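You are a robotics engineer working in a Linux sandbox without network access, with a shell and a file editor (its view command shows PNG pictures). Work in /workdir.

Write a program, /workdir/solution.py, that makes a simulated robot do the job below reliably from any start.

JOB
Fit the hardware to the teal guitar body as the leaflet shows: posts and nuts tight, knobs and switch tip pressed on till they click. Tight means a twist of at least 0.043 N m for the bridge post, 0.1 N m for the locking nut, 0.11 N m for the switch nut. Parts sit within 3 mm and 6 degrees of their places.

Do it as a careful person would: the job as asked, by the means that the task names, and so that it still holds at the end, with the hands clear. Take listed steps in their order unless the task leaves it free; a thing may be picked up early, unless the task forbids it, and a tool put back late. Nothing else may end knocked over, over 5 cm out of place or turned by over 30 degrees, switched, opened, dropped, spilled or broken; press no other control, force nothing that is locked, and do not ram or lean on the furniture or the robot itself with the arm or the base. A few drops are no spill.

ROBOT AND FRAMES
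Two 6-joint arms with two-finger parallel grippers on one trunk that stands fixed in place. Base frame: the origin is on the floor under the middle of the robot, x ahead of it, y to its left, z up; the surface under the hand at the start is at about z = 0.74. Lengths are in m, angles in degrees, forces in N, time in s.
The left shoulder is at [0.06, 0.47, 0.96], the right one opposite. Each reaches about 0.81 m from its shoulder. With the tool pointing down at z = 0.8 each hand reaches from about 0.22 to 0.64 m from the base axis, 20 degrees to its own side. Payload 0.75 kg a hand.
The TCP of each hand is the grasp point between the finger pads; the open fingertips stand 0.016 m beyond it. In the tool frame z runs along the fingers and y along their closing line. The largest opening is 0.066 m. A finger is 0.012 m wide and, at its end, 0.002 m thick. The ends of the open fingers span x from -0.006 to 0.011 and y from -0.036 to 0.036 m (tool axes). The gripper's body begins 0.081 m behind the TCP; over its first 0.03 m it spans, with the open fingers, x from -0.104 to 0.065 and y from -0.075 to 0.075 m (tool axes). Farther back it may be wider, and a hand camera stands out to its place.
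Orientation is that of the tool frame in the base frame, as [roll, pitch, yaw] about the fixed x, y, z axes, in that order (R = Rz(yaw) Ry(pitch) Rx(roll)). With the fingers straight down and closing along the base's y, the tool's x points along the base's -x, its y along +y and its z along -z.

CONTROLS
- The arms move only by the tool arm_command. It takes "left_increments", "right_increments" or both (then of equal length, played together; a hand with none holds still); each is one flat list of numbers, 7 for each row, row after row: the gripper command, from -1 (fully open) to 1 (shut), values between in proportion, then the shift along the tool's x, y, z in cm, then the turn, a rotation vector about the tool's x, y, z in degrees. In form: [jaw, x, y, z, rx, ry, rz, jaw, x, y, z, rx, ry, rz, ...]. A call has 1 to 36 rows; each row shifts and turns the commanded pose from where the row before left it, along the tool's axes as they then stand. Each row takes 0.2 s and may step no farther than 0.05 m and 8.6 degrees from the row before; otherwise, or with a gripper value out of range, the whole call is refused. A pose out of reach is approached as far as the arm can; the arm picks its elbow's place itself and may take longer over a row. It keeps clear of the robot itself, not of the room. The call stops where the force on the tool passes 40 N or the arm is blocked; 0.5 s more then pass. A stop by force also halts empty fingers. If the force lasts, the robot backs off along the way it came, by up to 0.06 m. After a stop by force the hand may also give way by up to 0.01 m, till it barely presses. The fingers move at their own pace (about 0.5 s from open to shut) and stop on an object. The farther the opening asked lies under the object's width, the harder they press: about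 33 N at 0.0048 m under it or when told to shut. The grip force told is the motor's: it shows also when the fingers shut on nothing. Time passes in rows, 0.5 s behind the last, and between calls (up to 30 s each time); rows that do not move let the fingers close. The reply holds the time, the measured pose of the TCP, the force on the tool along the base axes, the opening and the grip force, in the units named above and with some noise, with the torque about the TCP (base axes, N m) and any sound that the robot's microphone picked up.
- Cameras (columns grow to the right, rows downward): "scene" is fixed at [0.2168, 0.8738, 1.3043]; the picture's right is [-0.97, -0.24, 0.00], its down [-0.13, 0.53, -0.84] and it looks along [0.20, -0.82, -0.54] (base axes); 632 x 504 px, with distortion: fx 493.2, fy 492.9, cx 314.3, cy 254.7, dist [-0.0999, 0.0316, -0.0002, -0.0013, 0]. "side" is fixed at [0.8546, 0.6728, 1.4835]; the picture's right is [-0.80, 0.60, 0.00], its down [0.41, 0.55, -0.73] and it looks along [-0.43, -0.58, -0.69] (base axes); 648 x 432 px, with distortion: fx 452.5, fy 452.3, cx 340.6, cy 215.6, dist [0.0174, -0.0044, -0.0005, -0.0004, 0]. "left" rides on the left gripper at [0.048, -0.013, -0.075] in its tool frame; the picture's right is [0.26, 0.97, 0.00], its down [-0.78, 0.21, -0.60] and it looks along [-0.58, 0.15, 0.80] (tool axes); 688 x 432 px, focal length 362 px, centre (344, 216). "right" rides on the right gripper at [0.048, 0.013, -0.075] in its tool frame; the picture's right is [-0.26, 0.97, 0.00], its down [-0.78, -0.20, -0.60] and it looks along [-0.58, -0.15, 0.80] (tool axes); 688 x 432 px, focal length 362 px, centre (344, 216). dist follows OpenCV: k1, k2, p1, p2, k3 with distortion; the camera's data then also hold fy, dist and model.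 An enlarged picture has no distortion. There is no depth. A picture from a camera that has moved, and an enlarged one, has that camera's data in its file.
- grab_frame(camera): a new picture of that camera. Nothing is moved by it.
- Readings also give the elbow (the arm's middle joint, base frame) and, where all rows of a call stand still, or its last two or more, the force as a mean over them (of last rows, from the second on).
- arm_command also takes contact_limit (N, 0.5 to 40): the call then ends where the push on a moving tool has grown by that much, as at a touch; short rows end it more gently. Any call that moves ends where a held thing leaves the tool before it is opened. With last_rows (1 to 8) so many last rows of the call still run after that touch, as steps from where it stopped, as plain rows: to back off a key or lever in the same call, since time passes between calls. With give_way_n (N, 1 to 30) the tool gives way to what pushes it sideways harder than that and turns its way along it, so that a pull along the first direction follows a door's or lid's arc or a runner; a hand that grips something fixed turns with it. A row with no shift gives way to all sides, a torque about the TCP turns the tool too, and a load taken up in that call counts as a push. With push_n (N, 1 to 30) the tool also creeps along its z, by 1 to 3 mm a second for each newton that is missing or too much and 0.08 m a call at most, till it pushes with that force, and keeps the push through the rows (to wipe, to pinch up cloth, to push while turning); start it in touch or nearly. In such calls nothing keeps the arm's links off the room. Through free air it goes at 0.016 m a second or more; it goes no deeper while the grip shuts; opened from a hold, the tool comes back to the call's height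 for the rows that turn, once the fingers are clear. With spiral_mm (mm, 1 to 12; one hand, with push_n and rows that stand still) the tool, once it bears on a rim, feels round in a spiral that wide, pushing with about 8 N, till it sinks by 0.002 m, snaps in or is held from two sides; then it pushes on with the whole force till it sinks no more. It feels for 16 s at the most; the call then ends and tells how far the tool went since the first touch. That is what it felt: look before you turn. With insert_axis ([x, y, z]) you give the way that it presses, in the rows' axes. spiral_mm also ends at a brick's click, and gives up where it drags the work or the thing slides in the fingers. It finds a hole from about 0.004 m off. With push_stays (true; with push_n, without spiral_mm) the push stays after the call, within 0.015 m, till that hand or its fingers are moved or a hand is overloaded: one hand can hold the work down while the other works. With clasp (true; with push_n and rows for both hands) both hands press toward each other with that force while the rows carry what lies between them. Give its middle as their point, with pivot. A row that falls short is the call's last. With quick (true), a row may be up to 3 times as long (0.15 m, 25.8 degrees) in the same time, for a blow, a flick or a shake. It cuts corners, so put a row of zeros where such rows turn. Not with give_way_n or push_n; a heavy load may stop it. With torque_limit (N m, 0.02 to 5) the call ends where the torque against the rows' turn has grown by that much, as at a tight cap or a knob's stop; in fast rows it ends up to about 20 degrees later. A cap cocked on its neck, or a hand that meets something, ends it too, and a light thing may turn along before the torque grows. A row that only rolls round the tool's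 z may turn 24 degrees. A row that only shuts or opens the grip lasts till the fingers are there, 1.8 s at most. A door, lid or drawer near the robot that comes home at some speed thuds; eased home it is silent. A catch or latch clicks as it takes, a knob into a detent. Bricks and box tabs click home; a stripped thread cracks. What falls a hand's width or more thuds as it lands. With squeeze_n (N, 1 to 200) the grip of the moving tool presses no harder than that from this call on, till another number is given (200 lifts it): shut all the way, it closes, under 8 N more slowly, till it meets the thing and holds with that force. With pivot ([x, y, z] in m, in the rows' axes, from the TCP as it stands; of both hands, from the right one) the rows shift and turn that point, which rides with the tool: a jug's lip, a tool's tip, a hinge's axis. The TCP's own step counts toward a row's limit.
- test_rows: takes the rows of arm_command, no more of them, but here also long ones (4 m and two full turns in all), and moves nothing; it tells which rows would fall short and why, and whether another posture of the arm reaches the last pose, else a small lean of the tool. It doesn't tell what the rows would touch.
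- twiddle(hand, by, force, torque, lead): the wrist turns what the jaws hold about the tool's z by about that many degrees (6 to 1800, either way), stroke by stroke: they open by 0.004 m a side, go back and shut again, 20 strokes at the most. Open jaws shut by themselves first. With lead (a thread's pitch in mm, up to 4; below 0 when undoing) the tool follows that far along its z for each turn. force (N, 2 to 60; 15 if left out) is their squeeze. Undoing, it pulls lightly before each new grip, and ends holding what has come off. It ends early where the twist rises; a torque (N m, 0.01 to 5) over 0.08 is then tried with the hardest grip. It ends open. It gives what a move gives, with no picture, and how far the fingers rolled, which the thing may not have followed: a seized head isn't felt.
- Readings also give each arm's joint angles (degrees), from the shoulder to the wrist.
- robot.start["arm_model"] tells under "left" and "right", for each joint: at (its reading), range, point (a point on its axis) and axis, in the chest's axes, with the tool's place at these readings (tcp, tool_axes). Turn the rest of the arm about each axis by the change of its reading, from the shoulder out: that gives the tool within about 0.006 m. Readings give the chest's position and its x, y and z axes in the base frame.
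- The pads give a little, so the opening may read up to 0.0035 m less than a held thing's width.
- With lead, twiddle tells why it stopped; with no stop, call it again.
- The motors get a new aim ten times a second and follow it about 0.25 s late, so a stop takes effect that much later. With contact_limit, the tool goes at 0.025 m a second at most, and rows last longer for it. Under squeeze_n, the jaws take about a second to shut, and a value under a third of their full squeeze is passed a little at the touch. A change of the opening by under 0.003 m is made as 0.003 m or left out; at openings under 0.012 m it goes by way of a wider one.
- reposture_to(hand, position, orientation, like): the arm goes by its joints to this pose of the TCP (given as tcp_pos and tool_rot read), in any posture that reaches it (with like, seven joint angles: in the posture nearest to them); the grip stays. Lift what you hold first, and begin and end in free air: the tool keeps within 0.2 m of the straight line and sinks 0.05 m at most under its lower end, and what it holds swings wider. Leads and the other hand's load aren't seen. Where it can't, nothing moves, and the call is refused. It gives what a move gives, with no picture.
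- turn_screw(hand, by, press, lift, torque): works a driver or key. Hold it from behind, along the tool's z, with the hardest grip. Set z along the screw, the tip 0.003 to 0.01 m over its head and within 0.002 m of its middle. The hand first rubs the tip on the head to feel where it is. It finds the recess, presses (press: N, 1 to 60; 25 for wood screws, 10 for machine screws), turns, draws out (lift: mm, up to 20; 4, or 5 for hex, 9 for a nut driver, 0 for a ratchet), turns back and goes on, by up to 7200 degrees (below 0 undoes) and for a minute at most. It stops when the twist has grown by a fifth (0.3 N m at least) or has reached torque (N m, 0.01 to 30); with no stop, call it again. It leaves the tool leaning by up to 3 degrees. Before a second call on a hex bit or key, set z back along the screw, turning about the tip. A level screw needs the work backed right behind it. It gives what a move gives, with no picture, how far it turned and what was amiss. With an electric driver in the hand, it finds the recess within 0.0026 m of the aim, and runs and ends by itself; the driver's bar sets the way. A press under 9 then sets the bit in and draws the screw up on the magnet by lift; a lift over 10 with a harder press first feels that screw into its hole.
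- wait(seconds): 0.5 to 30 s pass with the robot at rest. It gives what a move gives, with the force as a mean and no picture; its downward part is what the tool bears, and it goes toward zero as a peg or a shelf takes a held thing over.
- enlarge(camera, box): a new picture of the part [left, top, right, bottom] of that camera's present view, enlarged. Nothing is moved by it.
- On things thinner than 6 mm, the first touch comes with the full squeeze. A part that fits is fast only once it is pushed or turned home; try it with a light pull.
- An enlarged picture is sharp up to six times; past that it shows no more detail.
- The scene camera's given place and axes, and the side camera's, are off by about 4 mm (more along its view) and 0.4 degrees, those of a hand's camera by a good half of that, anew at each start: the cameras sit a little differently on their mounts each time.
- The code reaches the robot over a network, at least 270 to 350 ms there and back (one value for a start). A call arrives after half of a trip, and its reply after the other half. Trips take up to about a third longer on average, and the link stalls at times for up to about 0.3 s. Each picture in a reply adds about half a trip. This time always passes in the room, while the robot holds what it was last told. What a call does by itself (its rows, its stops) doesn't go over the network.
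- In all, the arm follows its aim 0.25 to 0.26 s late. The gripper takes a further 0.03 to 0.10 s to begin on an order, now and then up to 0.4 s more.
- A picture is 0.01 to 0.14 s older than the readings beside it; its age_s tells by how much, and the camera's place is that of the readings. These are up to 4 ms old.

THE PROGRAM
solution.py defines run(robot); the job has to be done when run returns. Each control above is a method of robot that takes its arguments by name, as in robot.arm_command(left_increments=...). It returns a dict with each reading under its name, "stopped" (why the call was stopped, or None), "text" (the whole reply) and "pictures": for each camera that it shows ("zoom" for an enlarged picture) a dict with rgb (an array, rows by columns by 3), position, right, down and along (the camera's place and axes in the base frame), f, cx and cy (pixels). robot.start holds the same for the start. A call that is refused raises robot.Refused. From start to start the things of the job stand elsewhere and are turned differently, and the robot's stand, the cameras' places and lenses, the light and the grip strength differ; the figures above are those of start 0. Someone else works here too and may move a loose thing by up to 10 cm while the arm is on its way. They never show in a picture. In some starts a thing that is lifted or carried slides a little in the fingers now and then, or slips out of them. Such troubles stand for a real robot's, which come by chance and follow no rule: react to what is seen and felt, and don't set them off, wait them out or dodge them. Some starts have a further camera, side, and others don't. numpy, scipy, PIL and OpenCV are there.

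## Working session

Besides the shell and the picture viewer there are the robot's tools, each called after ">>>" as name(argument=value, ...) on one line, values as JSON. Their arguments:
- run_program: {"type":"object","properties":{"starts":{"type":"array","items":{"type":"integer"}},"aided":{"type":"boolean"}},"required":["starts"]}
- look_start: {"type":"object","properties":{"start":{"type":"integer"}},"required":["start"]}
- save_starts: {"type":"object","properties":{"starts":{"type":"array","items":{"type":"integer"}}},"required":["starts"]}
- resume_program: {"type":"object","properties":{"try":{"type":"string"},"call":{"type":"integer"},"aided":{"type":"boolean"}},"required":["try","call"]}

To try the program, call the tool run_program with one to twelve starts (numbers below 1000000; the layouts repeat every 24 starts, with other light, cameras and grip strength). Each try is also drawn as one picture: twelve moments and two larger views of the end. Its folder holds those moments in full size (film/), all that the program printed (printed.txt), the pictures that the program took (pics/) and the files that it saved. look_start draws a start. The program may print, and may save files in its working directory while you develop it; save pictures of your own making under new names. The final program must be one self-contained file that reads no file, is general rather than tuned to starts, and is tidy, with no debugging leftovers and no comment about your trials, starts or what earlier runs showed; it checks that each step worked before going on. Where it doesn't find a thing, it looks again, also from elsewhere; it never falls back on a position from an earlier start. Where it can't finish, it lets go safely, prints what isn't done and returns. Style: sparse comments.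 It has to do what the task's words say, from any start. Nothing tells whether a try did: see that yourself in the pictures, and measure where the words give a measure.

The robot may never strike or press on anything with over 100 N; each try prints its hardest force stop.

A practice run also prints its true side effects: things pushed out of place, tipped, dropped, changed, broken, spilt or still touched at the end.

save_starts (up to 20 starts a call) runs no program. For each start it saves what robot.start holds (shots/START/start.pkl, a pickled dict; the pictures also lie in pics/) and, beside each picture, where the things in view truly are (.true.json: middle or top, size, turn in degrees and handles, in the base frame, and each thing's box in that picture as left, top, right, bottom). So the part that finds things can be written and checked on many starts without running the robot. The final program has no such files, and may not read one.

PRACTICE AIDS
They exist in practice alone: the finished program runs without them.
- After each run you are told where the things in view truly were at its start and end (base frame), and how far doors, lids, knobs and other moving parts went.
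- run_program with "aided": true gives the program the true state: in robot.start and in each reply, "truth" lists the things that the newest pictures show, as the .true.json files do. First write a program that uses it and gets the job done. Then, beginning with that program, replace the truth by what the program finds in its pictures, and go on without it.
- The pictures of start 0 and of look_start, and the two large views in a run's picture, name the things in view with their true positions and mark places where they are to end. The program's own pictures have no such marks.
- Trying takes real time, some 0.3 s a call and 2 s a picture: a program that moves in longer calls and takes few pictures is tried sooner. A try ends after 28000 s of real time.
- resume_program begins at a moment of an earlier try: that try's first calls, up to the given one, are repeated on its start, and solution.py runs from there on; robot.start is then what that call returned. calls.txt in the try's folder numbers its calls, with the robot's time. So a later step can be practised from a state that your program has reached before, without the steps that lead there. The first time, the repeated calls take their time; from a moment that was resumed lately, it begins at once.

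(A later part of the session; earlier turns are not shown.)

```bash
cd /workdir; cat src/p9_skills.py; cat dev/x3.py
```

```text
# ---------------------------------------------------------------- taking up

def descent(tool):
    """Straight down, but along the fingers' faces."""
    return unit(tool.R[:, 1] * tool.R[2, 1] - UP)


def lowest_fingertip(tool, opening):
    return min((tool @ corners)[:, 2].min() for corners in both_fingers(blade(0), opening))


def clearance(part, tool):
    """How far the hand has to back off to have its fingertips above a part."""
    return max((part.pose @ part.kind.shape.corners)[:, 2].max() - lowest_fingertip(tool, part.width), 0) + 2 * MM


def roomy_opening(obstacles, width, tools):
    """The widest opening that the fingers have room for in all these poses, with a margin."""
    snug = min(finger_gap(obstacles, obstacles.close, tools, width).min() - 0.3 * MM, 0.5 * MM)
    for gap in (7 * MM, 5.5 * MM, 4 * MM):
        if finger_gap(obstacles, obstacles.near, tools, width + 2 * gap).min() > snug:
            return min(width + 2 * gap, WIDE)
    return width + 5.5 * MM


def home(arm, point, goal, way, gate, tolerance, beyond=1.):
    """Brings a point of the tool along way to goal or so far beyond, having it on line by the time that it is gate short of it."""
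    for step in range(16):
        miss = goal - arm.tool() @ point
        left, aside = miss @ way, miss - way * (miss @ way)
        slack = max(1, step / 5)
        lined_up = norm(aside) < tolerance * slack or gate > 0 and left < gate - 2.5 * MM
        if -beyond < left < 0.7 * MM * slack and lined_up:
            return
        ahead = min(left, left / 2 + 2 * MM, 7 * MM) if lined_up else min(left - gate, (left - gate) / 2 + 1.5 * MM, 7 * MM)
        arm.nudge(point, aside + way * ahead, way, give=1.5 * MM / slack ** 2)
        if arm.strain() @ way > 2.5 * MM and -beyond < (goal - arm.tool() @ point) @ way < 2 * MM:
            return
        if arm.strain() @ way > 6 * MM:
            require(arm.force @ way > -4, 'something is in the way')
            arm.reset()
    raise Trouble('the hand did not get there')


def set_yaw(arm, pose, tolerance):
    line(arm, pose)
    for _ in range(3):
        if abs(rotvec(pose.R @ arm.tool().R.T)[2]) > rad(tolerance):
            line(arm, pose)


def spot(arm, part, reach=0.008):
    """Looks for a part where it should lie; gives its pose and the match."""
    shape, found = part.kind.shape, []
    picture = arm.look(part.middle(), shape.radius + 0.012)
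    for model in [shape] + ([] if part.kind.round else [Drawn(shape.curves[0])]):
        for pose in (part.pose, slide(picture, model, part.pose, reach, max(0.45 * MM, shape.radius / 70))[1]):
            pose, match, _ = fit([picture], model, pose, level_freedom(4 * MM, 0.3 * MM, 6), (1, 0.7, 0.5, 0.3, 0.2), pivot=part.middle(pose))
            found.append((pose, match - 0.15 * (model is not shape) - 10 * norm(pose.p - part.pose.p)))
    return max(found, key=lambda f: f[1])


def holding(arm, part):
    return min(part.width, part.kind.width) - 5 * MM < arm.opening < part.width + 3 * MM


def centred(part, grip, share=1., slip=0.):
    """A part's pose in the tool's frame once the fingers have centred it and by that share squared it up, after a slip along its length."""
    y, k = np.array([0, 1., 0]), abs(grip.R[1, :2]).argmax()
    if part.kind.round:
        pinch, facing = part.middle(grip), unit(y - grip.axis * grip.axis[1])
    else:
        pinch, facing = part.pinch + (slip, 0, 0), grip.R[:, k] * np.sign(grip.R[1, k])
        if part.across:
            rim = resample(part.kind.shape.curves[0] * MM, MM)[0]
            walls = rim[np.argsort(abs(rim[:, 0] - pinch[0]))[:12], 1]
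            pinch[1] += share * ((walls.max() + walls.min()) / 2 - pinch[1])
            facing = grip.R[:, 1] * np.sign(grip.R[1, 1])
        grip += grip.R[:, 0] * -slip
        pinch = grip @ pinch
    swing = np.cross(facing, y)
    return grip.turned(turn(share * unit(swing) * np.arcsin(min(norm(swing), 1))), pinch) + -y * pinch[1]


def check_load(arm):
    """Measures how the part sits between the fingers."""
    part, shape = arm.held, arm.held.kind.shape
    require(holding(arm, part), 'the %s is not in the hand' % part.kind.name)
    picture = arm.look(part.middle(arm.tool() @ part.grip), shape.radius + 0.008, at_load=True)
    (x, y, z), pivot, loose = picture.tool.R.T, picture.tool @ (PAD - UP * 3 * MM), 5 if part.askew else 1
    ways = freedom(('shift', x, 2 * MM), ('shift', y, 0.3 * MM * loose), ('shift', z, 1.5 * MM),
                   ('turn', x, 0.8 * loose), ('turn', y, 4), ('turn', z, 0.4 * loose))
    found = []

    def consider(pose, doubt):
        pose, match, _ = fit([picture], shape, pose, ways, (2, 1.4) * part.askew + (1, 0.7, 0.5, 0.3, 0.2), pivot=pivot)
        found.append((pose, match - doubt))
        found.sort(key=lambda f: -f[1])

    for share in (0, 0.35, 0.7, 1) if part.askew else (1,):
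        consider(picture.tool @ centred(part, part.grip, share), 0)
    for swing, slip in itertools.product((0, -12, 12, -25, 25, -45, 45), (0,) if part.kind.round else (0, -0.016, 0.016, -0.03, 0.03)):
        if found[0][1] < (0.45 if slip else 0.55):
            pose = (picture.tool @ centred(part, part.grip, 1, slip)).turned(turn(y * rad(swing)), pivot)
            moved, ray = slide(picture, shape, pose, 0.008)[1].p - pose.p, unit(pose.p - picture.pose.p)
            consider(pose + (moved - y * (moved @ y) - ray * (moved @ ray)), abs(swing) / 400 + abs(slip) + 0.03)
    pose = found[0][0]
    for slip in () if part.kind.round else np.array([-10, -6.5, -3, 3, 6.5, 10]) * MM:
        consider(pose + pose.R[:, 0] * slip, 0.02 + 3 * abs(slip))
    pose, match = found[0]
    part.grip = picture.tool.inv @ pose if match > 0.33 else centred(part, part.grip)
    part.pinch = part.grip.inv @ (PAD - UP * 3 * MM)
    return match


def pick(world, part, arm, stance, hand, width):
    part.pose, part.width, part.pinch = stance, width, hand @ PAD
    part.askew, part.across = bool(part.kind is GUARDS or abs(hand.R[:2, 1]).max() < 0.999), abs(hand.R[1, 1]) > 0.4
    goal = stance @ hand
    way, gate, obstacles = descent(goal), clearance(part, goal), world.obstacles(part)
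    approach(arm, goal + way * -(gate + 0.02), world.obstacles(), roomy_opening(obstacles, width, goal[None]))
    pose, match = spot(arm, part)
    if match > 0.33 and norm(part.middle(pose) - part.middle()) < 5 * MM:
        part.pose, goal = pose, pose @ hand
    elif not part.just_seen:
        part.lose()
        raise Trouble('the %s is not where it was' % part.kind.name)
    part.just_seen = False
    try:
        set_yaw(arm, goal + way * -(gate + 6 * MM), 3)
        gaps = [finger_gap(o, o.close, goal[None], opening)[0] for o, opening in ((obstacles, width), (world.obstacles(), width + 6 * MM))]
        shallow, flush = gate < 5.5 * MM, min(gaps) < 1.2 * MM
        home(arm, PAD, goal @ PAD + way * MM * (shallow and not flush), way, gate, 1.2 * MM, 1.6 * MM)
        if shallow and flush:
            bear(arm, PAD, goal.R, 2)
        arm.grip(0., squeeze_n=part.kind.squeeze)
        require(holding(arm, part), 'the fingers missed the %s' % part.kind.name)
        arm.held, part.grip = part, centred(part, arm.tool().inv @ part.pose, not part.askew)
        part.width = arm.opening + MM if part.askew and not part.kind.round else width
    finally:
        part.lose()
    line(arm, arm.tool() + UP * 0.03, 0)
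    check_load(arm)


# ---------------------------------------------------------------- setting down

def let_go(arm, obstacles):
    if norm(arm.strain()) > 2 * MM:
        arm.relax()
    part, tool = arm.held, arm.tool()
    arm.grip(roomy_opening(obstacles, part.width, tool[None]))
    arm.held, part.pose = None, tool @ part.grip


def back_off(arm, part):
    tool = arm.tool()
    line(arm, tool + descent(tool) * -(clearance(part, tool) + 0.018), 0, 4 * MM)


def aim_by(world, arm, place, goal):
    """Goes to where the place's marks show past the load; gives by how much they stand off where they were thought to be."""
    obstacles = world.obstacles()
    X = np.vstack([(pose @ shape.edges(UP, 2 * MM)[0])[::2] for shape, pose in place.marks] or [place.pose.p])
    steps = np.arange(-60, 61, 10) * MM
    shifts = np.array(list(itertools.product(steps, steps, place.clear + np.array([12, 22, 35, 55]) * MM)))
    shifts = shifts[arm.room(arm.solve(goal + shifts)) > 2]
    require(len(shifts), 'the place is out of reach')
    poses = Pose(goal.p + shifts, np.tile(goal.R, (len(shifts), 1, 1)))
    shown = in_view(arm, poses, X, 2 * MM).mean(1) * bool(place.marks)
    cramped = np.clip(0.008 - obstacles.hand_gap(poses, arm.opening, arm.load()), 0, 1)
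    approach(arm, poses[(norm(shifts, axis=1) + 20 * cramped - 0.15 * np.minimum(shown, 0.9)).argmin()], obstacles)
    offsets = []
    for shape, pose in place.marks:
        points = pose @ shape.edges(UP, MM)[0]
        picture = arm.look(points.mean(0), norm(points - points.mean(0), axis=1).max() + 0.008)
        fits = [fit([picture], shape, start, level_freedom(3 * MM, 0.2 * MM)) for start in (pose, slide(picture, shape, pose, 3 * MM)[1])]
        found, match, shown = max(fits, key=lambda f: f[1] - 30 * norm(f[0].p - pose.p))
        if match > 0.45 and match * shown > 0.16 and norm(found.p - pose.p) < 3.5 * MM:
            offsets.append((found.p - pose.p) * (1, 1, 0))
    offset = np.mean(offsets or [np.zeros(3)], 0)
    if place.marks and not world.body_checked and (not offsets or norm(offset) > 2.8 * MM):
        follow_body(world, arm)
        raise Trouble('the place does not show where it should be')
    return offset


def sink(arm, point, goal, guided=0.):
    """Lowers a point of the tool toward goal till it meets something; from the height guided above goal on it follows its guide."""
    for step in range(20):
        miss, load = goal - arm.tool() @ point, -arm.strain()[2]
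        if miss[2] > -0.4 * MM or load > MM * (1 if arm.force[2] > 5 else 2):
            break
        down = min(-miss[2] + 0.3 * MM, 2.5 * MM if step < 2 or load > MM else 5 * MM)
        arm.nudge(point, miss * (1, 1, 0) * (load < MM and -miss[2] > guided) - UP * down, -UP, 0)


def bear(arm, point, R, force):
    """Pushes straight down with a point of the tool, giving way to the sides and keeping the tool's axes at R."""
    pose = Pose(arm.tool() @ point - R @ point - UP * MM * np.sign(force), R)
    require(not arm.move([arm.reach(pose)], push=force)['stopped'], 'the hand was stopped')


def settle(arm, point, goal, R):
    """Lets the load find its way down a guide under a light push; returns how far above goal it stays."""
    miss, idle = arm.tool() @ point - goal, 0
    while miss[2] > 0.8 * MM and norm(miss[:2]) < 4 * MM and idle < 2:
        bear(arm, point, R, 2 + 2.5 * idle)
        before, miss = miss, arm.tool() @ point - goal
        idle = idle + 1 if before[2] - miss[2] < 0.6 * MM else 0
    return miss[2]


def stir(arm, point, goal):
    """Circles the hand about the wrist while its load bears on a rim; returns whether the load then dropped."""
    rest, start, wrist = arm.aim, arm.tool() @ point, arm.skeleton(arm.aim)[1]
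    aim, centre, here = arm.forward(rest), np.zeros(3), start
    lever = aim @ point - wrist
    for half in range(8):
        angles = 180 * half + np.arange(30, 181, 30.)
        shifts = centre + heading(angles) * (2 + angles[:, None] / 200) * MM
        poses = aim.turned(turn(np.cross(lever, shifts) / (lever @ lever) + np.outer(np.sin(rad(0.7 * angles)), UP * rad(1))), wrist)
        require(not arm.play(arm.inverse(poses + (aim @ point + shifts - poses @ point)))['stopped'], 'the hand was stopped')
        before, here = here, arm.tool() @ point
        centre += (goal - (before + here) / 2) * (0.7, 0.7, 0)
        if here[2] < start[2] - 1.3 * MM or norm((here - goal)[:2]) > 3 * MM:
            break
    arm.play([arm.inverse(aim + (here - start) * (1, 1, 0))] * 2)
    return (arm.tool() @ point)[2] < start[2] - MM


def put(world, arm, place, rng):
    """Sets the held part on its place, or on its guide as far as it slides; the fingers stay shut."""
    part, kind, obstacles = arm.held, arm.held.kind, world.obstacles()
    cost = rate_place(arm, obstacles, kind, place, part.hold())[:, 0]
    require(np.isfinite(cost.min()), 'the %s cannot be set down as it is held' % kind.name)
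    stance, grip = stances(kind, place.pose)[cost.argmin()], part.grip
    for attempt in range(4):
        offset = aim_by(world, arm, place, stance @ part.grip.inv)
        check_load(arm)
        require(norm(part.middle(part.grip) - part.middle(grip)) < 3 * MM and angle_between(part.grip.axis, grip.axis) < 7,
                'the %s has shifted in the fingers' % kind.name)
        goal = (stance + offset + heading(rng.uniform(0, 360)) * attempt * 0.3 * MM) @ part.grip.inv
        point = goal.inv @ (place.pose.p + (goal @ part.grip).p - stance.p)
        fingers = max(-finger_gap(obstacles, obstacles.close, goal[None], part.width)[0], 0)
        goal += UP * fingers * (not place.entry)
        bottom = goal @ point
        set_yaw(arm, goal + UP * (place.clear + 9 * MM), 3 if kind.round or not place.entry else 0.6)
        if place.clear > place.entry:
            home(arm, point, bottom + UP * (place.clear + 2 * MM), -UP, 0, 1.5 * MM)
        home(arm, point, bottom + UP * (place.entry + 1.5 * MM), -UP, 0, 0.55 * MM if place.entry else 2 * MM)
        world.body_checked = False
        if not place.entry:
            sink(arm, point, bottom - UP * MM)
            return offset
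        low = place.start - 1.5 * MM if place.finish else fingers
        sink(arm, point, bottom + UP * low, place.entry - low - 2 * MM)
        left = settle(arm, point, bottom + UP * low, goal.R)
        for _ in range(2):
            if left > 2.5 * MM and place.finish != 'screw' and stir(arm, point, bottom):
                left = settle(arm, point, bottom + UP * low, goal.R)
            else:
                break
        if left < (3.7 if place.finish == 'screw' else 2.5) * MM and norm((arm.tool() @ point - bottom)[:2]) < 3.5 * MM:
            return offset
        lift_off(arm, place)
    raise Trouble('the %s does not go onto its place' % kind.name)


def lift_off(arm, place):
    """Draws the held part straight up off its guide."""
    arm.relax()
    lowest = (arm.tool() @ arm.load()[0])[:, 2].min()
    line(arm, arm.tool() + UP * max(place.pose.p[2] + place.clear + 0.012 - lowest, 5 * MM), 0, 4 * MM)


def lay_down(world, arm):
    """Lays the held part down just as it is held, on the nearest free spot."""
    part, obstacles, tool = arm.held, world.obstacles(), arm.tool()
    pose = tool @ part.grip
    lowest = min((tool @ arm.load()[0])[:, 2].min(), lowest_fingertip(tool, part.width + 8 * MM))
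    shifts = free_spots(world, obstacles, part.kind.shape, Pose(R=pose.R), 0.016) - (*pose.p[:2], lowest - MM)
    tools = Pose(tool.p + shifts, np.tile(tool.R, (len(shifts), 1, 1)))
    badness = norm(shifts, axis=1) + (arm.room(arm.solve(tools)) < 8) + (obstacles.gap(obstacles.wide, tools, HAND) < 5 * MM)
    goal = tools[badness.argmin()]
    approach(arm, goal + UP * 0.02, obstacles)
    sink(arm, PAD, goal @ PAD)
    let_go(arm, obstacles)
    back_off(arm, part)
    part.lose()


# ---------------------------------------------------------------- pressing and screwing

def press(arm, seat, clicks):
    """Pushes the held part down till more than so many clicks have been heard; returns whether they have."""
    point, R = arm.held.grip.p, arm.tool().R
    for force in np.arange(6, 27, 2.5):
        if arm.bot.clicks == clicks and (arm.tool() @ point)[2] > seat.pose.p[2] - 3 * MM:
            bear(arm, point, R, force)
    arm.relax()
    return arm.bot.clicks > clicks


def revolve(arm, tool, axis, angles, rise=0., push=0.):
    """Swings the hand through the pose tool turned clockwise by each angle round the upright through the point axis."""
    poses = tool.turned(about(2, -rad(angles)), axis) + np.outer(rise - PITCH * angles / 360, UP)
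    require(not arm.move(arm.solve(poses), push=push)['stopped'], 'the hand was stopped')


def start_thread(world, arm, axis):
    """Turns the held part under a push; if the thread then holds it against a pull, returns the angle."""
    obstacles, qs = world.obstacles(), arm.solve(arm.tool().turned(about(2, -rad(np.arange(5, 300, 5))), axis))
    gaps = finger_gap(obstacles, obstacles.close, arm.tool(qs), arm.held.width)
    arc = 5 * np.cumprod((arm.room(qs) > 1) & (gaps > -MM)).sum()
    revolve(arm, arm.tool(), axis, np.arange(0, arc + 1, 7.5), -0.5 * MM, 3)
    before = arm.tool()
    bear(arm, PAD, before.R, -3)
    caught = arm.tool().p[2] - before.p[2] < 2.2 * MM
    arm.relax()
    return arc if caught else None


def best_stroke(world, part, pose):
    """The arm, the hand's pose relative to the part's place and the angle for the longest sound stroke."""
    obstacles, kind, holds, found = world.obstacles(part), part.kind, part.kind.holds, []
    for arm in world.bot.arms:
        cost, q = rate(arm, obstacles, kind, pose, holds)
        cost, arc = cost[:360 // SPIN], arcs(cost, q)[:360 // SPIN]
        lean = angle_between(holds.hands.axis, -UP)
        badness = np.where(arc > 0, 250 / np.maximum(arc, 1) + holds.costs + 0.3 * cost + (lean / 40) ** 2, np.inf)
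        spin, g = np.unravel_index(badness.argmin(), badness.shape)
        found.append((badness[spin, g], arm, (squared(kind, pose) @ kind.spins[spin] @ holds.hands[g]) + -pose.p, arc[spin, g]))
    badness, *stroke = min(found, key=lambda f: f[0])
    require(np.isfinite(badness), 'the %s cannot be turned' % kind.name)
    return stroke


def screw(world, part, seat):
    """Turns a part down its thread, stroke by stroke, till the twist has again and again stood well over what is asked."""
    axis, due = np.r_[part.pose.p[:2], seat.pose.p[2]], 360 * seat.start / PITCH
    arm, hand, arc = best_stroke(world, part, Pose(axis))
    opening = roomy_opening(world.obstacles(part), part.width, (hand + axis).turned(about(2, -rad(np.arange(0, arc, 7.5))), axis) + UP * 4 * MM)
    way, gate = descent(hand), clearance(part, hand + part.pose.p)
    approach(arm, hand + (part.pose.p - way * (gate + 0.015)), world.obstacles(), opening)
    idle, peaks, misses = [0.06], 0, 0
    while True:
        part.pose = Pose(axis + UP * max(seat.start - PITCH * part.turned / 360, 0))
        home(arm, PAD, hand @ PAD + part.pose.p, way, gate, 1.3 * MM, 1.3 * MM)
        arm.grip(0., squeeze_n=part.kind.squeeze)
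        tool, done, gate = arm.tool(), 0, 0
        core = tool.inv @ part.middle()
        while done < arc and peaks < 3 and holding(arm, part) and norm((arm.tool() @ core - axis)[:2]) < 4.5 * MM:
            piece = min(arc - done, 100, max(20, due - 220 - part.turned))
            revolve(arm, tool, axis, done + np.linspace(0, piece, 2 + int(piece / 8))[1:])
            done, part.turned = done + piece, part.turned + piece
            if part.turned < due - 200:
                idle.append(arm.torque[2])
            else:
                peaks += holding(arm, part) and arm.torque[2] > max(np.median(idle), 0.05) + max(0.8 * seat.twist, 0.07)
        arm.grip(opening)
        misses = 0 if done else misses + 1
        if peaks >= 3 or misses > 2 or part.turned > due + 3 * 360:
            break
        revolve(arm, hand + part.pose.p, axis, np.r_[done, np.arange(done, 0, -7.5), 0], 4 * MM)
    back_off(arm, part)
    part.pose = Pose(axis)
    if misses > 2 or not shows_at(arm, part):
        part.lose()
    require(peaks >= 3, 'the %s does not get tight' % part.kind.name)
    part.fitted = True


def shows_at(arm, part):
    """Whether a part shows in the pose that it should have; takes the pose that it shows in."""
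    pose, match = spot(arm, part, 0.005)
    if match > 0.36:
        part.pose = pose
    return match > 0.36

def fingerprint(start):
    return tuple(np.round(start['pictures']['scene']['position'], 3).tolist())
def shape_name(s):
    if isinstance(s, Above): return (shape_name(s.shape), s.z / MM)
    return next((k for k, v in globals().items() if v is s), None)
TAG = ['']
def brief(r):
    if isinstance(r, Pose): return 'P%s tilt %.1f yaw %.1f' % (np.round(r.p / MM, 1), angle_between(r.axis, UP), bearing(r.R[:, 0]))
    if isinstance(r, Place): return 'Place(%s)' % brief(r.pose)
    if isinstance(r, Arm): return r.side
    if isinstance(r, (tuple, list)): return '(' + ', '.join(brief(x) for x in r) + ')'
    if isinstance(r, np.ndarray) and r.ndim: return str(np.round(r / MM, 2))
    if isinstance(r, (float, np.floating)): return '%.4g' % r
    return str(r)
def trace(name, extra=None):
    f = globals()[name]
    def g(*a, **k):
        TAG.append(name); t = NOW[0]
        try:
            r = f(*a, **k)
            say('  ' * (len(TAG) - 2) + name, '%.0fs' % (NOW[0] - t), '' if r is None else brief(r), extra(*a) if extra else '')
            return r
        except Trouble as e:
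            say('  ' * (len(TAG) - 2) + name, 'TROUBLE', e); raise
        finally: TAG.pop()
    globals()[name] = g
def instrument():
    look, fit0, nudge = Arm.look, fit, Arm.nudge
    def look2(self, *a, **k):
        p = look(self, *a, **k); p.idx = len(SHOTS); keep(TAG[-1], p, fits=[]); return p
    Arm.look = look2
    def fit2(pictures, shape, *a, **k):
        r = fit0(pictures, shape, *a, **k)
        if len(pictures) == 1 and hasattr(pictures[0], 'idx'):
            SHOTS[pictures[0].idx]['fits'].append((shape_name(shape), r[0].p, r[0].R, r[1], r[2], a[0].p, a[0].R))
        return r
    globals()['fit'] = fit2
    def nudge2(self, point, shift, *a, **k):
        p = self.tool() @ point; r = nudge(self, point, shift, *a, **k)
        say('          nudge', shift / MM, 'got', (self.tool() @ point - p) / MM, 'strain', self.strain() / MM, 'F', self.force); return r
    Arm.nudge = nudge2
    rev = revolve
    def revolve2(arm, tool, axis, angles, rise=0., push=0.):
        rev(arm, tool, axis, angles, rise, push)
        if rise <= 0: say('          revolve %.0f..%.0f' % (angles[0], angles[-1]), 'lag', deg(arm.aim - arm.q), 'tq %.3f' % arm.torque[2], arm.force, 'open %.1f sq %.0f' % (arm.opening / MM, arm.squeeze), 'at', (arm.tool() @ PAD - axis) / MM)
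    globals()['revolve'] = revolve2
    bear0 = bear
    def bear2(arm, point, R, force):
        p = arm.tool() @ point; bear0(arm, point, R, force)
        say('          bear %.1f' % force, 'got', (arm.tool() @ point - p) / MM, 'z %.1f' % ((arm.tool() @ point)[2] / MM), 'turn', deg(rotvec(arm.tool().R @ R.T)), 'F', arm.force, 'lead', deg(arm.aim - arm.q))
    globals()['bear'] = bear2
    hand = lambda arm: 'q%s open %.1f sq %.0f' % (np.round(deg(arm.q)), arm.opening / MM, arm.squeeze)
    trace('spot', lambda arm, part, *a: 's%d was %s' % (len(SHOTS) - 1, brief(part.pose)))
    trace('check_load', lambda arm: 's%d grip %s axis %s %s' % (len(SHOTS) - 1, (arm.held.grip.p - PAD) / MM, arm.held.grip.axis, hand(arm)))
    trace('aim_by', lambda *a: 's%d' % (len(SHOTS) - 1))
    trace('home', lambda arm, point, goal, *a: 'miss %s' % ((goal - arm.tool() @ point) / MM))
    trace('set_yaw', lambda arm, pose, *a: 'miss %s turn %s' % ((pose.p - arm.tool().p) / MM, deg(rotvec(pose.R @ arm.tool().R.T))))
    trace('travel', lambda arm, *a: arm.side + ' ' + hand(arm))
    trace('plan_take', lambda w, part, *a: part.kind.name)
    trace('follow_body', lambda w, arm: brief(w.body))
    for n in 'settle plan_place stir lift_off lay_down confirm hunt sink put press start_thread pick set_down fit_part recover search examine best_stroke screw let_go'.split(): trace(n)
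def park(world):
    for arm in world.bot.arms: travel(arm, PARK, world.obstacles())
def main(robot):
    bot = Bot(robot); key = fingerprint(robot.start); n, tasks = TASKS.get(key, (-1, ['ALL']))
    if n in STATES:
        world = load_state(bot, base64.b64decode(STATES[n]))
        if 'resume' in tasks:
            for arm, jaw, aim, bias in zip(bot.arms, *[world.saved[k] for k in ('jaw', 'aim', 'bias')]): arm.jaw, arm.aim, arm.bias = jaw, aim, bias
        else:
            for arm in bot.arms: arm.reset(); arm.move([PARK])
    else:
        world = survey(bot); open('state.bin', 'wb').write(save_state(world))
        for p in world.parts: say(p.kind.name, None if p.pose is None else (p.middle() / MM, round(angle_between(p.pose.axis, UP))))
    instrument(); rng = np.random.default_rng(0); t0 = NOW[0]
    call0 = Bot.call
    def limited(self, name, **kw):
        if NOW[0] > LIMIT: raise TimeoutError
        return call0(self, name, **kw)
    Bot.call = limited
    if 'SHIFT' in tasks:
        true = world.body; say('body', brief(true))
        for arm, d, a in ((bot.left, (0.012, -0.008, 0), 2), (bot.right, (-0.015, 0.005, 0), -4)):
            world.build(true.turned(about(2, rad(a)), true.p) + d, world.mat); follow_body(world, arm)
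        world.build(true, world.mat); world.body_checked = False
    for step, (kind, seat) in enumerate(seats(world)):
        name = [k for k, v in globals().items() if v is kind][0]
        if tasks.count(name) or 'ALL' in tasks:
            if name in tasks: tasks.remove(name)
            say('=====', name)
            try: fit_part(world, step, rng)
            except Trouble as e: say('GAVE UP', e); break
            open('state_%d.bin' % NOW[1], 'wb').write(save_state(world)); dump()
    withdraw(world)
    import resource; r = resource.getrusage(resource.RUSAGE_SELF); say('USAGE', r.ru_maxrss // 1024, 'MB', round(r.ru_utime + r.ru_stime), 's')
```

```bash
cd /workdir; cat dev/sub.py dev/state.py dev/mk.py; cat /tmp/v.py; cat dev/truthworld.py; ls dev runs | tail -60
```

```text
def sub(f,a,b,n=1):
    f=f if '/' in f else [g for g in __import__('glob').glob('/workdir/src/p*.py') if g.split('/')[-1].startswith(f)][0]
    s=open(f).read(); assert s.count(a)>=1,(f,a); assert n==0 or s.count(a)==1,('many',f,a); open(f,'w').write(s.replace(a,b))
import base64, zlib
def save_state(w):
    P = lambda p: None if p is None else (p.p, p.R)
    arms = w.bot.arms
    return zlib.compress(pickle.dumps(dict(cal=[np.r_[a.offset, a.mount] for a in arms], body=P(w.body), mat=P(w.mat), hull=w.hull, front=w.front, stand=P(w.stand),
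        parts=[(p.kind.name, P(p.pose), P(p.grip), P(p.last), p.fitted, p.moved) for p in w.parts], more=[(p.pinch, p.width, p.askew, p.turned) for p in w.parts], held=[w.parts.index(a.held) if a.held else None for a in arms], jaw=[a.jaw for a in arms], aim=[a.aim for a in arms], bias=[a.bias for a in arms])))
def load_state(bot, blob):
    d = pickle.loads(zlib.decompress(blob)); P = lambda p: Pose(*p) if isinstance(p, tuple) else None
    kinds = {k.name: k for k in globals().values() if isinstance(k, Kind)}
    w = World.__new__(World); w.body_checked = False; w.bot, w.chart, w.hull, w.front, w.parts = bot, Chart(0, MM), d['hull'], d['front'], []
    for name, pose, grip, last, fitted, moved in d['parts']:
        p = Part(kinds[name], P(pose)); p.grip, p.last, p.fitted, p.moved = P(grip), P(last), fitted, moved; w.parts.append(p)
    for p, m in zip(w.parts, d.get('more', ())): p.pinch, p.width, p.askew, p.turned = m
    w.stand = P(d['stand']) if 'stand' in d else [p.pose for p in w.parts if p.kind is GUARDS][0]
    for a, c, h in zip(bot.arms, d['cal'], d['held']): a.offset, a.mount, a.held = c[:6], c[6:], None if h is None else w.parts[h]
    w.build(P(d['body']), P(d['mat'])); w.saved = d
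    return w
# usage: mk.py LIMIT driver.py 7:POSTS,POSTS 16:KNOBS ...
import sys,pickle,base64,os,subprocess,numpy as np
T={};S={}
for a in sys.argv[3:]:
    n,t=a.split(':')[:2]; n=int(n); st=pickle.load(open('/workdir/shots/%d/start.pkl'%n,'rb'))
    T[tuple(np.round(st['pictures']['scene']['position'],3).tolist())]=(n,t.split(','))
    f=a.split(':')[2] if a.count(':')>1 else '/workdir/states/%d.bin'%n
    if os.path.exists(f): S[n]=base64.b64encode(open(f,'rb').read()).decode()
open('/tmp/tasks.py','w').write('\nLIMIT=%s\nTASKS=%r\nSTATES=%r\n'%(sys.argv[1],T,S))
subprocess.run(['/workdir/dev/build.sh','dev/state.py',*sys.argv[2].split(','),'/tmp/tasks.py'])
exec(open('/workdir/dev/off.py').read())
CASES=[('029_start30',696,TAILPIECES,(713,750),(0.438,-0.239,0.750)),('029_start44',600,TAILPIECES,(692,720),(0.475,0.029,0.799)),
 ('029_start26',1210,WASHERS,(1222,1262),(0.406,0.038,0.796)),('029_start25',1318,SWITCH_NUTS,(1375,1412),(.573,-.1245,.800)),('029_start29',1631,KNOBS,(1631,1720),(0.335,0.413,0.753))]
def case(i):
    run,call,kind,cs,X=CASES[i]; w=world_of(run,call); X=np.array(X)
    P=[p for p in shots('/workdir/runs/'+run,['search']) if cs[0]<=p.call<=cs[1]]
    if kind is not KNOBS: [p for p in w.parts if p.kind is kind][0].pose=None
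    else: [p for p in w.parts if p.kind is kind and not p.fitted][0].pose=None
    return w,kind,P,X
def tell(kind,pose,X): return '%s tilt %.0f yaw %.0f'%((pose@kind.middle-X)/MM,angle_between(pose.axis,UP),bearing(pose.axis if kind.round else pose.R[:,0]))
if __name__=='__main__':
  for i in map(int,sys.argv[1:]):
    w,kind,P,X=case(i); print(CASES[i][0],kind.name,len(P),sum(p.sees(X) for p in P))
    P=[p for p in P if norm(p.pose.p-X)<.45]; t=time.time()
    out=list(itertools.islice(rummage(w,kind,P,X+(.02,-.02,0),.11),4)); print('  %.1fs'%(time.time()-t))
    C=[p for p in shots('/workdir/runs/'+CASES[i][0],['examine','confirm']) if p.call>CASES[i][3][0]]
    for pose in out:
        mid=pose@kind.middle; V=[p for p in C if abs(p.project(mid)-(344,216)).max()<130][:3]; close=len(V)
        if close<2: V=best_views(P,mid,5)
        t=time.time(); F=scrutinise(kind,V,pose)
        print('  ',tell(kind,pose,X),'close',close,'%.1fs'%(time.time()-t),*['| %.0f %s %s'%(m,tell(kind,q,X),w.admits(kind.shape,q)) for m,q in F[:2]])
exec(open('/workdir/dev/off.py').read()); exec(open('/workdir/dev/state.py').read())
import json
def truth(n):
    seen={}
    for f in glob.glob('/workdir/shots/%d/pics/*.true.json'%n):
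        t=json.load(open(f)); t=t if isinstance(t,list) else t.get('things',t)
        for x in t: seen[(x['name'],tuple(x.get('centre',x.get('top',[]))))]=x
    return list(seen.values())
def truthworld(n):
    b=fakebot(n); T=truth(n); w=World.__new__(World); w.body_checked=False; w.bot,w.chart,w.parts,w.stand=b,Chart(0,MM),[],None
    W=np.array([x for x in T if x['name']=='switch washer'][0]['centre'])
    w.hull=np.zeros(Chart(0,4*MM).shape,np.float32); w.front=W[0]-.19
    K={'bridge':BRIDGES,'tailpiece':TAILPIECES,'covered pickup':PICKUPS,'pickup ring':RINGS,'finger guard':GUARDS}
    for x in T:
        if x['name'] in K:
            k=K[x['name']]; w.parts.append(Part(k,Pose((*x['centre'][:2],x['foot_top_z'][0]),about(2,rad(x['yaw']+90*(k is not GUARDS))))))
            if k is GUARDS: w.stand=w.parts[-1].pose
    w.build(Pose((W[0]+.005,W[1]-.24,.789)),Pose((W[0],W[1],.75)))
    return w
def hold_brief(stance,hand,width):
    t=stance@hand; y=hand.R[:,1]
    return 'lean%.0f roll%.0f skew%.0f w%.1f at%s'%(angle_between(t.axis,-UP),deg(np.arcsin(y[2])),wrap(2*(bearing(y)-90))/2,width/MM,np.round(hand@PAD/MM))
def simulate(w,part,seat,rng,verbose=False):
    out=[]
    for hop in range(4):
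        t=time.time(); take=plan_take(w,part,seat,rng,0); t1=time.time()-t
        if not take: out.append('NO PLAN'); break
        arm,stance,hand,width=take; arm.q=arm.solve(stance@hand); part.grip,part.width,arm.held,part.pose=hand.inv.turned(about(1,rad(rng.normal()*1.5)),PAD)+rng.normal(size=3)*(1.2,0,.9)*MM,width,part,None
        place=plan_place(w,arm,seat,rng); arm.held=None
        out.append('%s %s room%.0f -> %s %.0f+%.0fs'%(arm.side[0],hold_brief(stance,hand,width),arm.room(arm.q),'NO PLACE' if place is None else 'SEAT' if place is seat else np.round(place.pose.p/MM),t1,time.time()-t-t1))
        if place is None: break
        cost=rate_place(arm,w.obstacles(),part.kind,place,part.hold())[:,0]; part.pose=stances(part.kind,place.pose)[cost.argmin()]
        if place is seat: out[-1]+=' lean%.0f'%angle_between((part.pose@hand).axis,-UP); break
    part.pose=seat.pose; part.fitted=True
    return out
if __name__=='__main__':
  rng=np.random.default_rng(0)
  for n in map(int,sys.argv[1:]):
    w=truthworld(n); b=w.bot
    for kind,seat in seats(w):
        parts=[p for p in w.parts if p.kind is kind and not p.fitted]
        if not parts: continue
        part=parts[0]; r=(part.pose.p-b.right.shoulder)*(1,1,0)
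        where='%s d%.3f ang%.0f'%(kind.name,norm(r),abs(wrap(2*(bearing(part.pose.R[:,0])-bearing(r)))/2))
        out=simulate(w,part,seat,rng)
        if norm(r)>.66 or len(out)>2 or 'SEAT' not in out[-1]: print(n,where,' | '.join(out),flush=True)
013_start9
014_start18
014_start4
015_start4
016_start4
017_start4
018_start4
019_start4
020_start4
021_start18
021_start4
022_start10
022_start11
022_start12
022_start14
022_start16
022_start19
022_start2
022_start20
022_start22
022_start3
022_start6
022_start7
023_start16
023_start18
023_start4
023_start7
023_start9
024_start16
024_start18
024_start4
024_start7
024_start9
025_start16
025_start18
025_start4
025_start7
025_start9
026_start16
026_start4
026_start7
026_start9
027_start16
027_start9
028_start1
028_start10
028_start12
028_start17
028_start18
028_start19
028_start20
029_start24
029_start25
029_start26
029_start27
029_start29
029_start30
029_start32
029_start36
029_start44
```

```bash
cd /workdir; for d in runs/029_*; do echo "== $d"; grep "TROUBLE\|GAVE" $d/out.txt | grep -v "^ *[0-9.]* *[0-9]*   " | cut -c1-150 | head -30; tail -2 $d/out.txt | cut -c1-150; done | head -200
```

```text
== runs/029_start24
[547 1012s]   pick TROUBLE the fingers missed the spacer
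[732 1344s]   search TROUBLE the spacer is nowhere to be seen
[1027 1880s]   search TROUBLE the spacer is nowhere to be seen
[1111 2055s] fit_part TROUBLE the spacer is not fitted
[1111 2055s] GAVE UP the spacer is not fitted
[1112 2060s] travel 5s  left q[  5. -10.  95.  -0.  85.   0.] open 66.0 sq 0
[1112 2060s] USAGE 342 MB 149 s
== runs/029_start25
[793 1519s]       aim_by TROUBLE the place does not show where it should be
[793 1519s]     put TROUBLE the place does not show where it should be
[793 1519s]   set_down TROUBLE the place does not show where it should be
[1058 2031s]         travel TROUBLE the arm was stopped on its way
[1058 2031s]       aim_by TROUBLE the arm was stopped on its way
[1058 2031s]     put TROUBLE the arm was stopped on its way
[1058 2031s]   set_down TROUBLE the arm was stopped on its way
[1064 2040s]     put TROUBLE the pickup ring has shifted in the fingers
[1064 2040s]   set_down TROUBLE the pickup ring has shifted in the fingers
[1179 2230s]   pick TROUBLE the pickup ring is not where it was
[1375 2565s]         travel TROUBLE the arm was stopped on its way
[1375 2565s]       aim_by TROUBLE the arm was stopped on its way
[1375 2565s]     put TROUBLE the arm was stopped on its way
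[1375 2565s]   set_down TROUBLE the arm was stopped on its way
[1617 2986s]   search TROUBLE the switch nut is nowhere to be seen
[1724 3202s]   pick TROUBLE the fingers missed the switch nut
[2012 3789s]   search TROUBLE the switch nut is nowhere to be seen
[2258 4280s]   search TROUBLE the switch nut is nowhere to be seen
[2513 4793s]   search TROUBLE the switch nut is nowhere to be seen
TimeoutError

== runs/029_start26
[775 1488s]       aim_by TROUBLE the place does not show where it should be
[775 1488s]     put TROUBLE the place does not show where it should be
[775 1488s]   set_down TROUBLE the place does not show where it should be
[853 1659s]     home TROUBLE the hand did not get there
[853 1659s]   screw TROUBLE the hand did not get there
[1222 2356s]         travel TROUBLE the arm was stopped on its way
[1222 2356s]       aim_by TROUBLE the arm was stopped on its way
[1222 2356s]     put TROUBLE the arm was stopped on its way
[1222 2356s]   set_down TROUBLE the arm was stopped on its way
[1469 2847s]   search TROUBLE the switch washer is nowhere to be seen
[1712 3356s]   search TROUBLE the switch washer is nowhere to be seen
[1948 3815s]   search TROUBLE the switch washer is nowhere to be seen
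[2410 4810s]   search TROUBLE the switch washer is nowhere to be seen
TimeoutError

== runs/029_start27
[740 1379s]       aim_by TROUBLE the place does not show where it should be
[740 1379s]     put TROUBLE the place does not show where it should be
[740 1379s]   set_down TROUBLE the place does not show where it should be
[1493 2717s] travel 4s  right q[  5. -10.  95.  -0.  85.  -0.] open 23.0 sq 0
[1493 2717s] USAGE 338 MB 149 s
== runs/029_start29
[1043 1895s]       aim_by TROUBLE the place does not show where it should be
[1043 1895s]     put TROUBLE the place does not show where it should be
[1043 1895s]   set_down TROUBLE the place does not show where it should be
[1290 2365s]       aim_by TROUBLE the place does not show where it should be
[1290 2365s]     put TROUBLE the place does not show where it should be
[1290 2365s]   set_down TROUBLE the place does not show where it should be
[1786 3298s]   search TROUBLE the knob is nowhere to be seen
[1933 3575s]   search TROUBLE the knob is nowhere to be seen
[2078 3824s]   search TROUBLE the knob is nowhere to be seen
[2221 4082s]   search TROUBLE the knob is nowhere to be seen
[2365 4330s]   search TROUBLE the knob is nowhere to be seen
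[2513 4595s]   search TROUBLE the knob is nowhere to be seen
[2659 4853s]   search TROUBLE the knob is nowhere to be seen
[2806 5123s]   search TROUBLE the knob is nowhere to be seen
TimeoutError

== runs/029_start30
[713 1313s]         travel TROUBLE the arm was stopped on its way
[713 1313s]       aim_by TROUBLE the arm was stopped on its way
[713 1313s]     put TROUBLE the arm was stopped on its way
[713 1313s]   set_down TROUBLE the arm was stopped on its way
[891 1640s]   search TROUBLE the tailpiece is nowhere to be seen
[992 1825s]   search TROUBLE the tailpiece is nowhere to be seen
[1091 2024s]   search TROUBLE the tailpiece is nowhere to be seen
[1127 2118s]   pick TROUBLE the fingers missed the tailpiece
[1156 2181s]   pick TROUBLE the fingers missed the tailpiece
[1202 2282s]   pick TROUBLE the fingers missed the tailpiece
[1298 2450s]   search TROUBLE the tailpiece is nowhere to be seen
[1404 2662s]   search TROUBLE the tailpiece is nowhere to be seen
[1488 2821s]   search TROUBLE the tailpiece is nowhere to be seen
[1488 2821s] fit_part TROUBLE the tailpiece is not fitted
[1488 2821s] GAVE UP the tailpiece is not fitted
[1488 2821s] GAVE UP the tailpiece is not fitted
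[1488 2821s] USAGE 411 MB 333 s
== runs/029_start32
[331 555s]   set_down TROUBLE the bridge post did not catch
[348 584s]   set_down TROUBLE the bridge post did not catch
[366 611s]   set_down TROUBLE the bridge post did not catch
[390 644s]   set_down TROUBLE the bridge post did not catch
[413 681s]   set_down TROUBLE the bridge post did not catch
[429 709s]   set_down TROUBLE the bridge post did not catch
[450 739s]   set_down TROUBLE the bridge post did not catch
[466 763s]   set_down TROUBLE the bridge post did not catch
[483 789s]   set_down TROUBLE the bridge post did not catch
[501 816s]   set_down TROUBLE the bridge post did not catch
[518 845s]   set_down TROUBLE the bridge post did not catch
[536 875s]   set_down TROUBLE the bridge post did not catch
[538 878s] fit_part TROUBLE the bridge post is not fitted
[538 878s] GAVE UP the bridge post is not fitted
[550 900s] travel 4s  left q[  5. -11.  95.  -0.  85.  -0.] open 30.4 sq 0
[550 900s] USAGE 607 MB 92 s
== runs/029_start36
[378 697s]   pick TROUBLE the bridge post is not where it was
[1129 2226s]   pick TROUBLE the fingers missed the pickup ring
[1590 3225s] fit_part TROUBLE the pickup ring is not fitted
[1590 3225s] GAVE UP the pickup ring is not fitted
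[1591 3227s] travel 3s  right q[  5. -10.  95.  -0.  85.   0.] open 60.3 sq 0
[1591 3227s] USAGE 535 MB 345 s
== runs/029_start44
[604 1131s]   pick TROUBLE the tailpiece is not where it was
[620 1171s]   pick TROUBLE the fingers missed the tailpiece
[637 1214s]   pick TROUBLE the fingers missed the tailpiece
[654 1257s]   pick TROUBLE the fingers missed the tailpiece
[671 1301s]   pick TROUBLE the fingers missed the tailpiece
[692 1353s]         travel TROUBLE the arm was stopped on its way
[692 1353s]       aim_by TROUBLE the arm was stopped on its way
[692 1353s]     put TROUBLE the arm was stopped on its way
[692 1353s]   set_down TROUBLE the arm was stopped on its way
[828 1687s]   pick TROUBLE the fingers missed the tailpiece
[954 1944s]   search TROUBLE the tailpiece is nowhere to be seen
[1044 2122s]   search TROUBLE the tailpiece is nowhere to be seen
[1044 2122s] fit_part TROUBLE the tailpiece is not fitted
[1044 2122s] GAVE UP the tailpiece is not fitted
[1044 2122s] GAVE UP the tailpiece is not fitted
[1044 2122s] USAGE 395 MB 262 s
```

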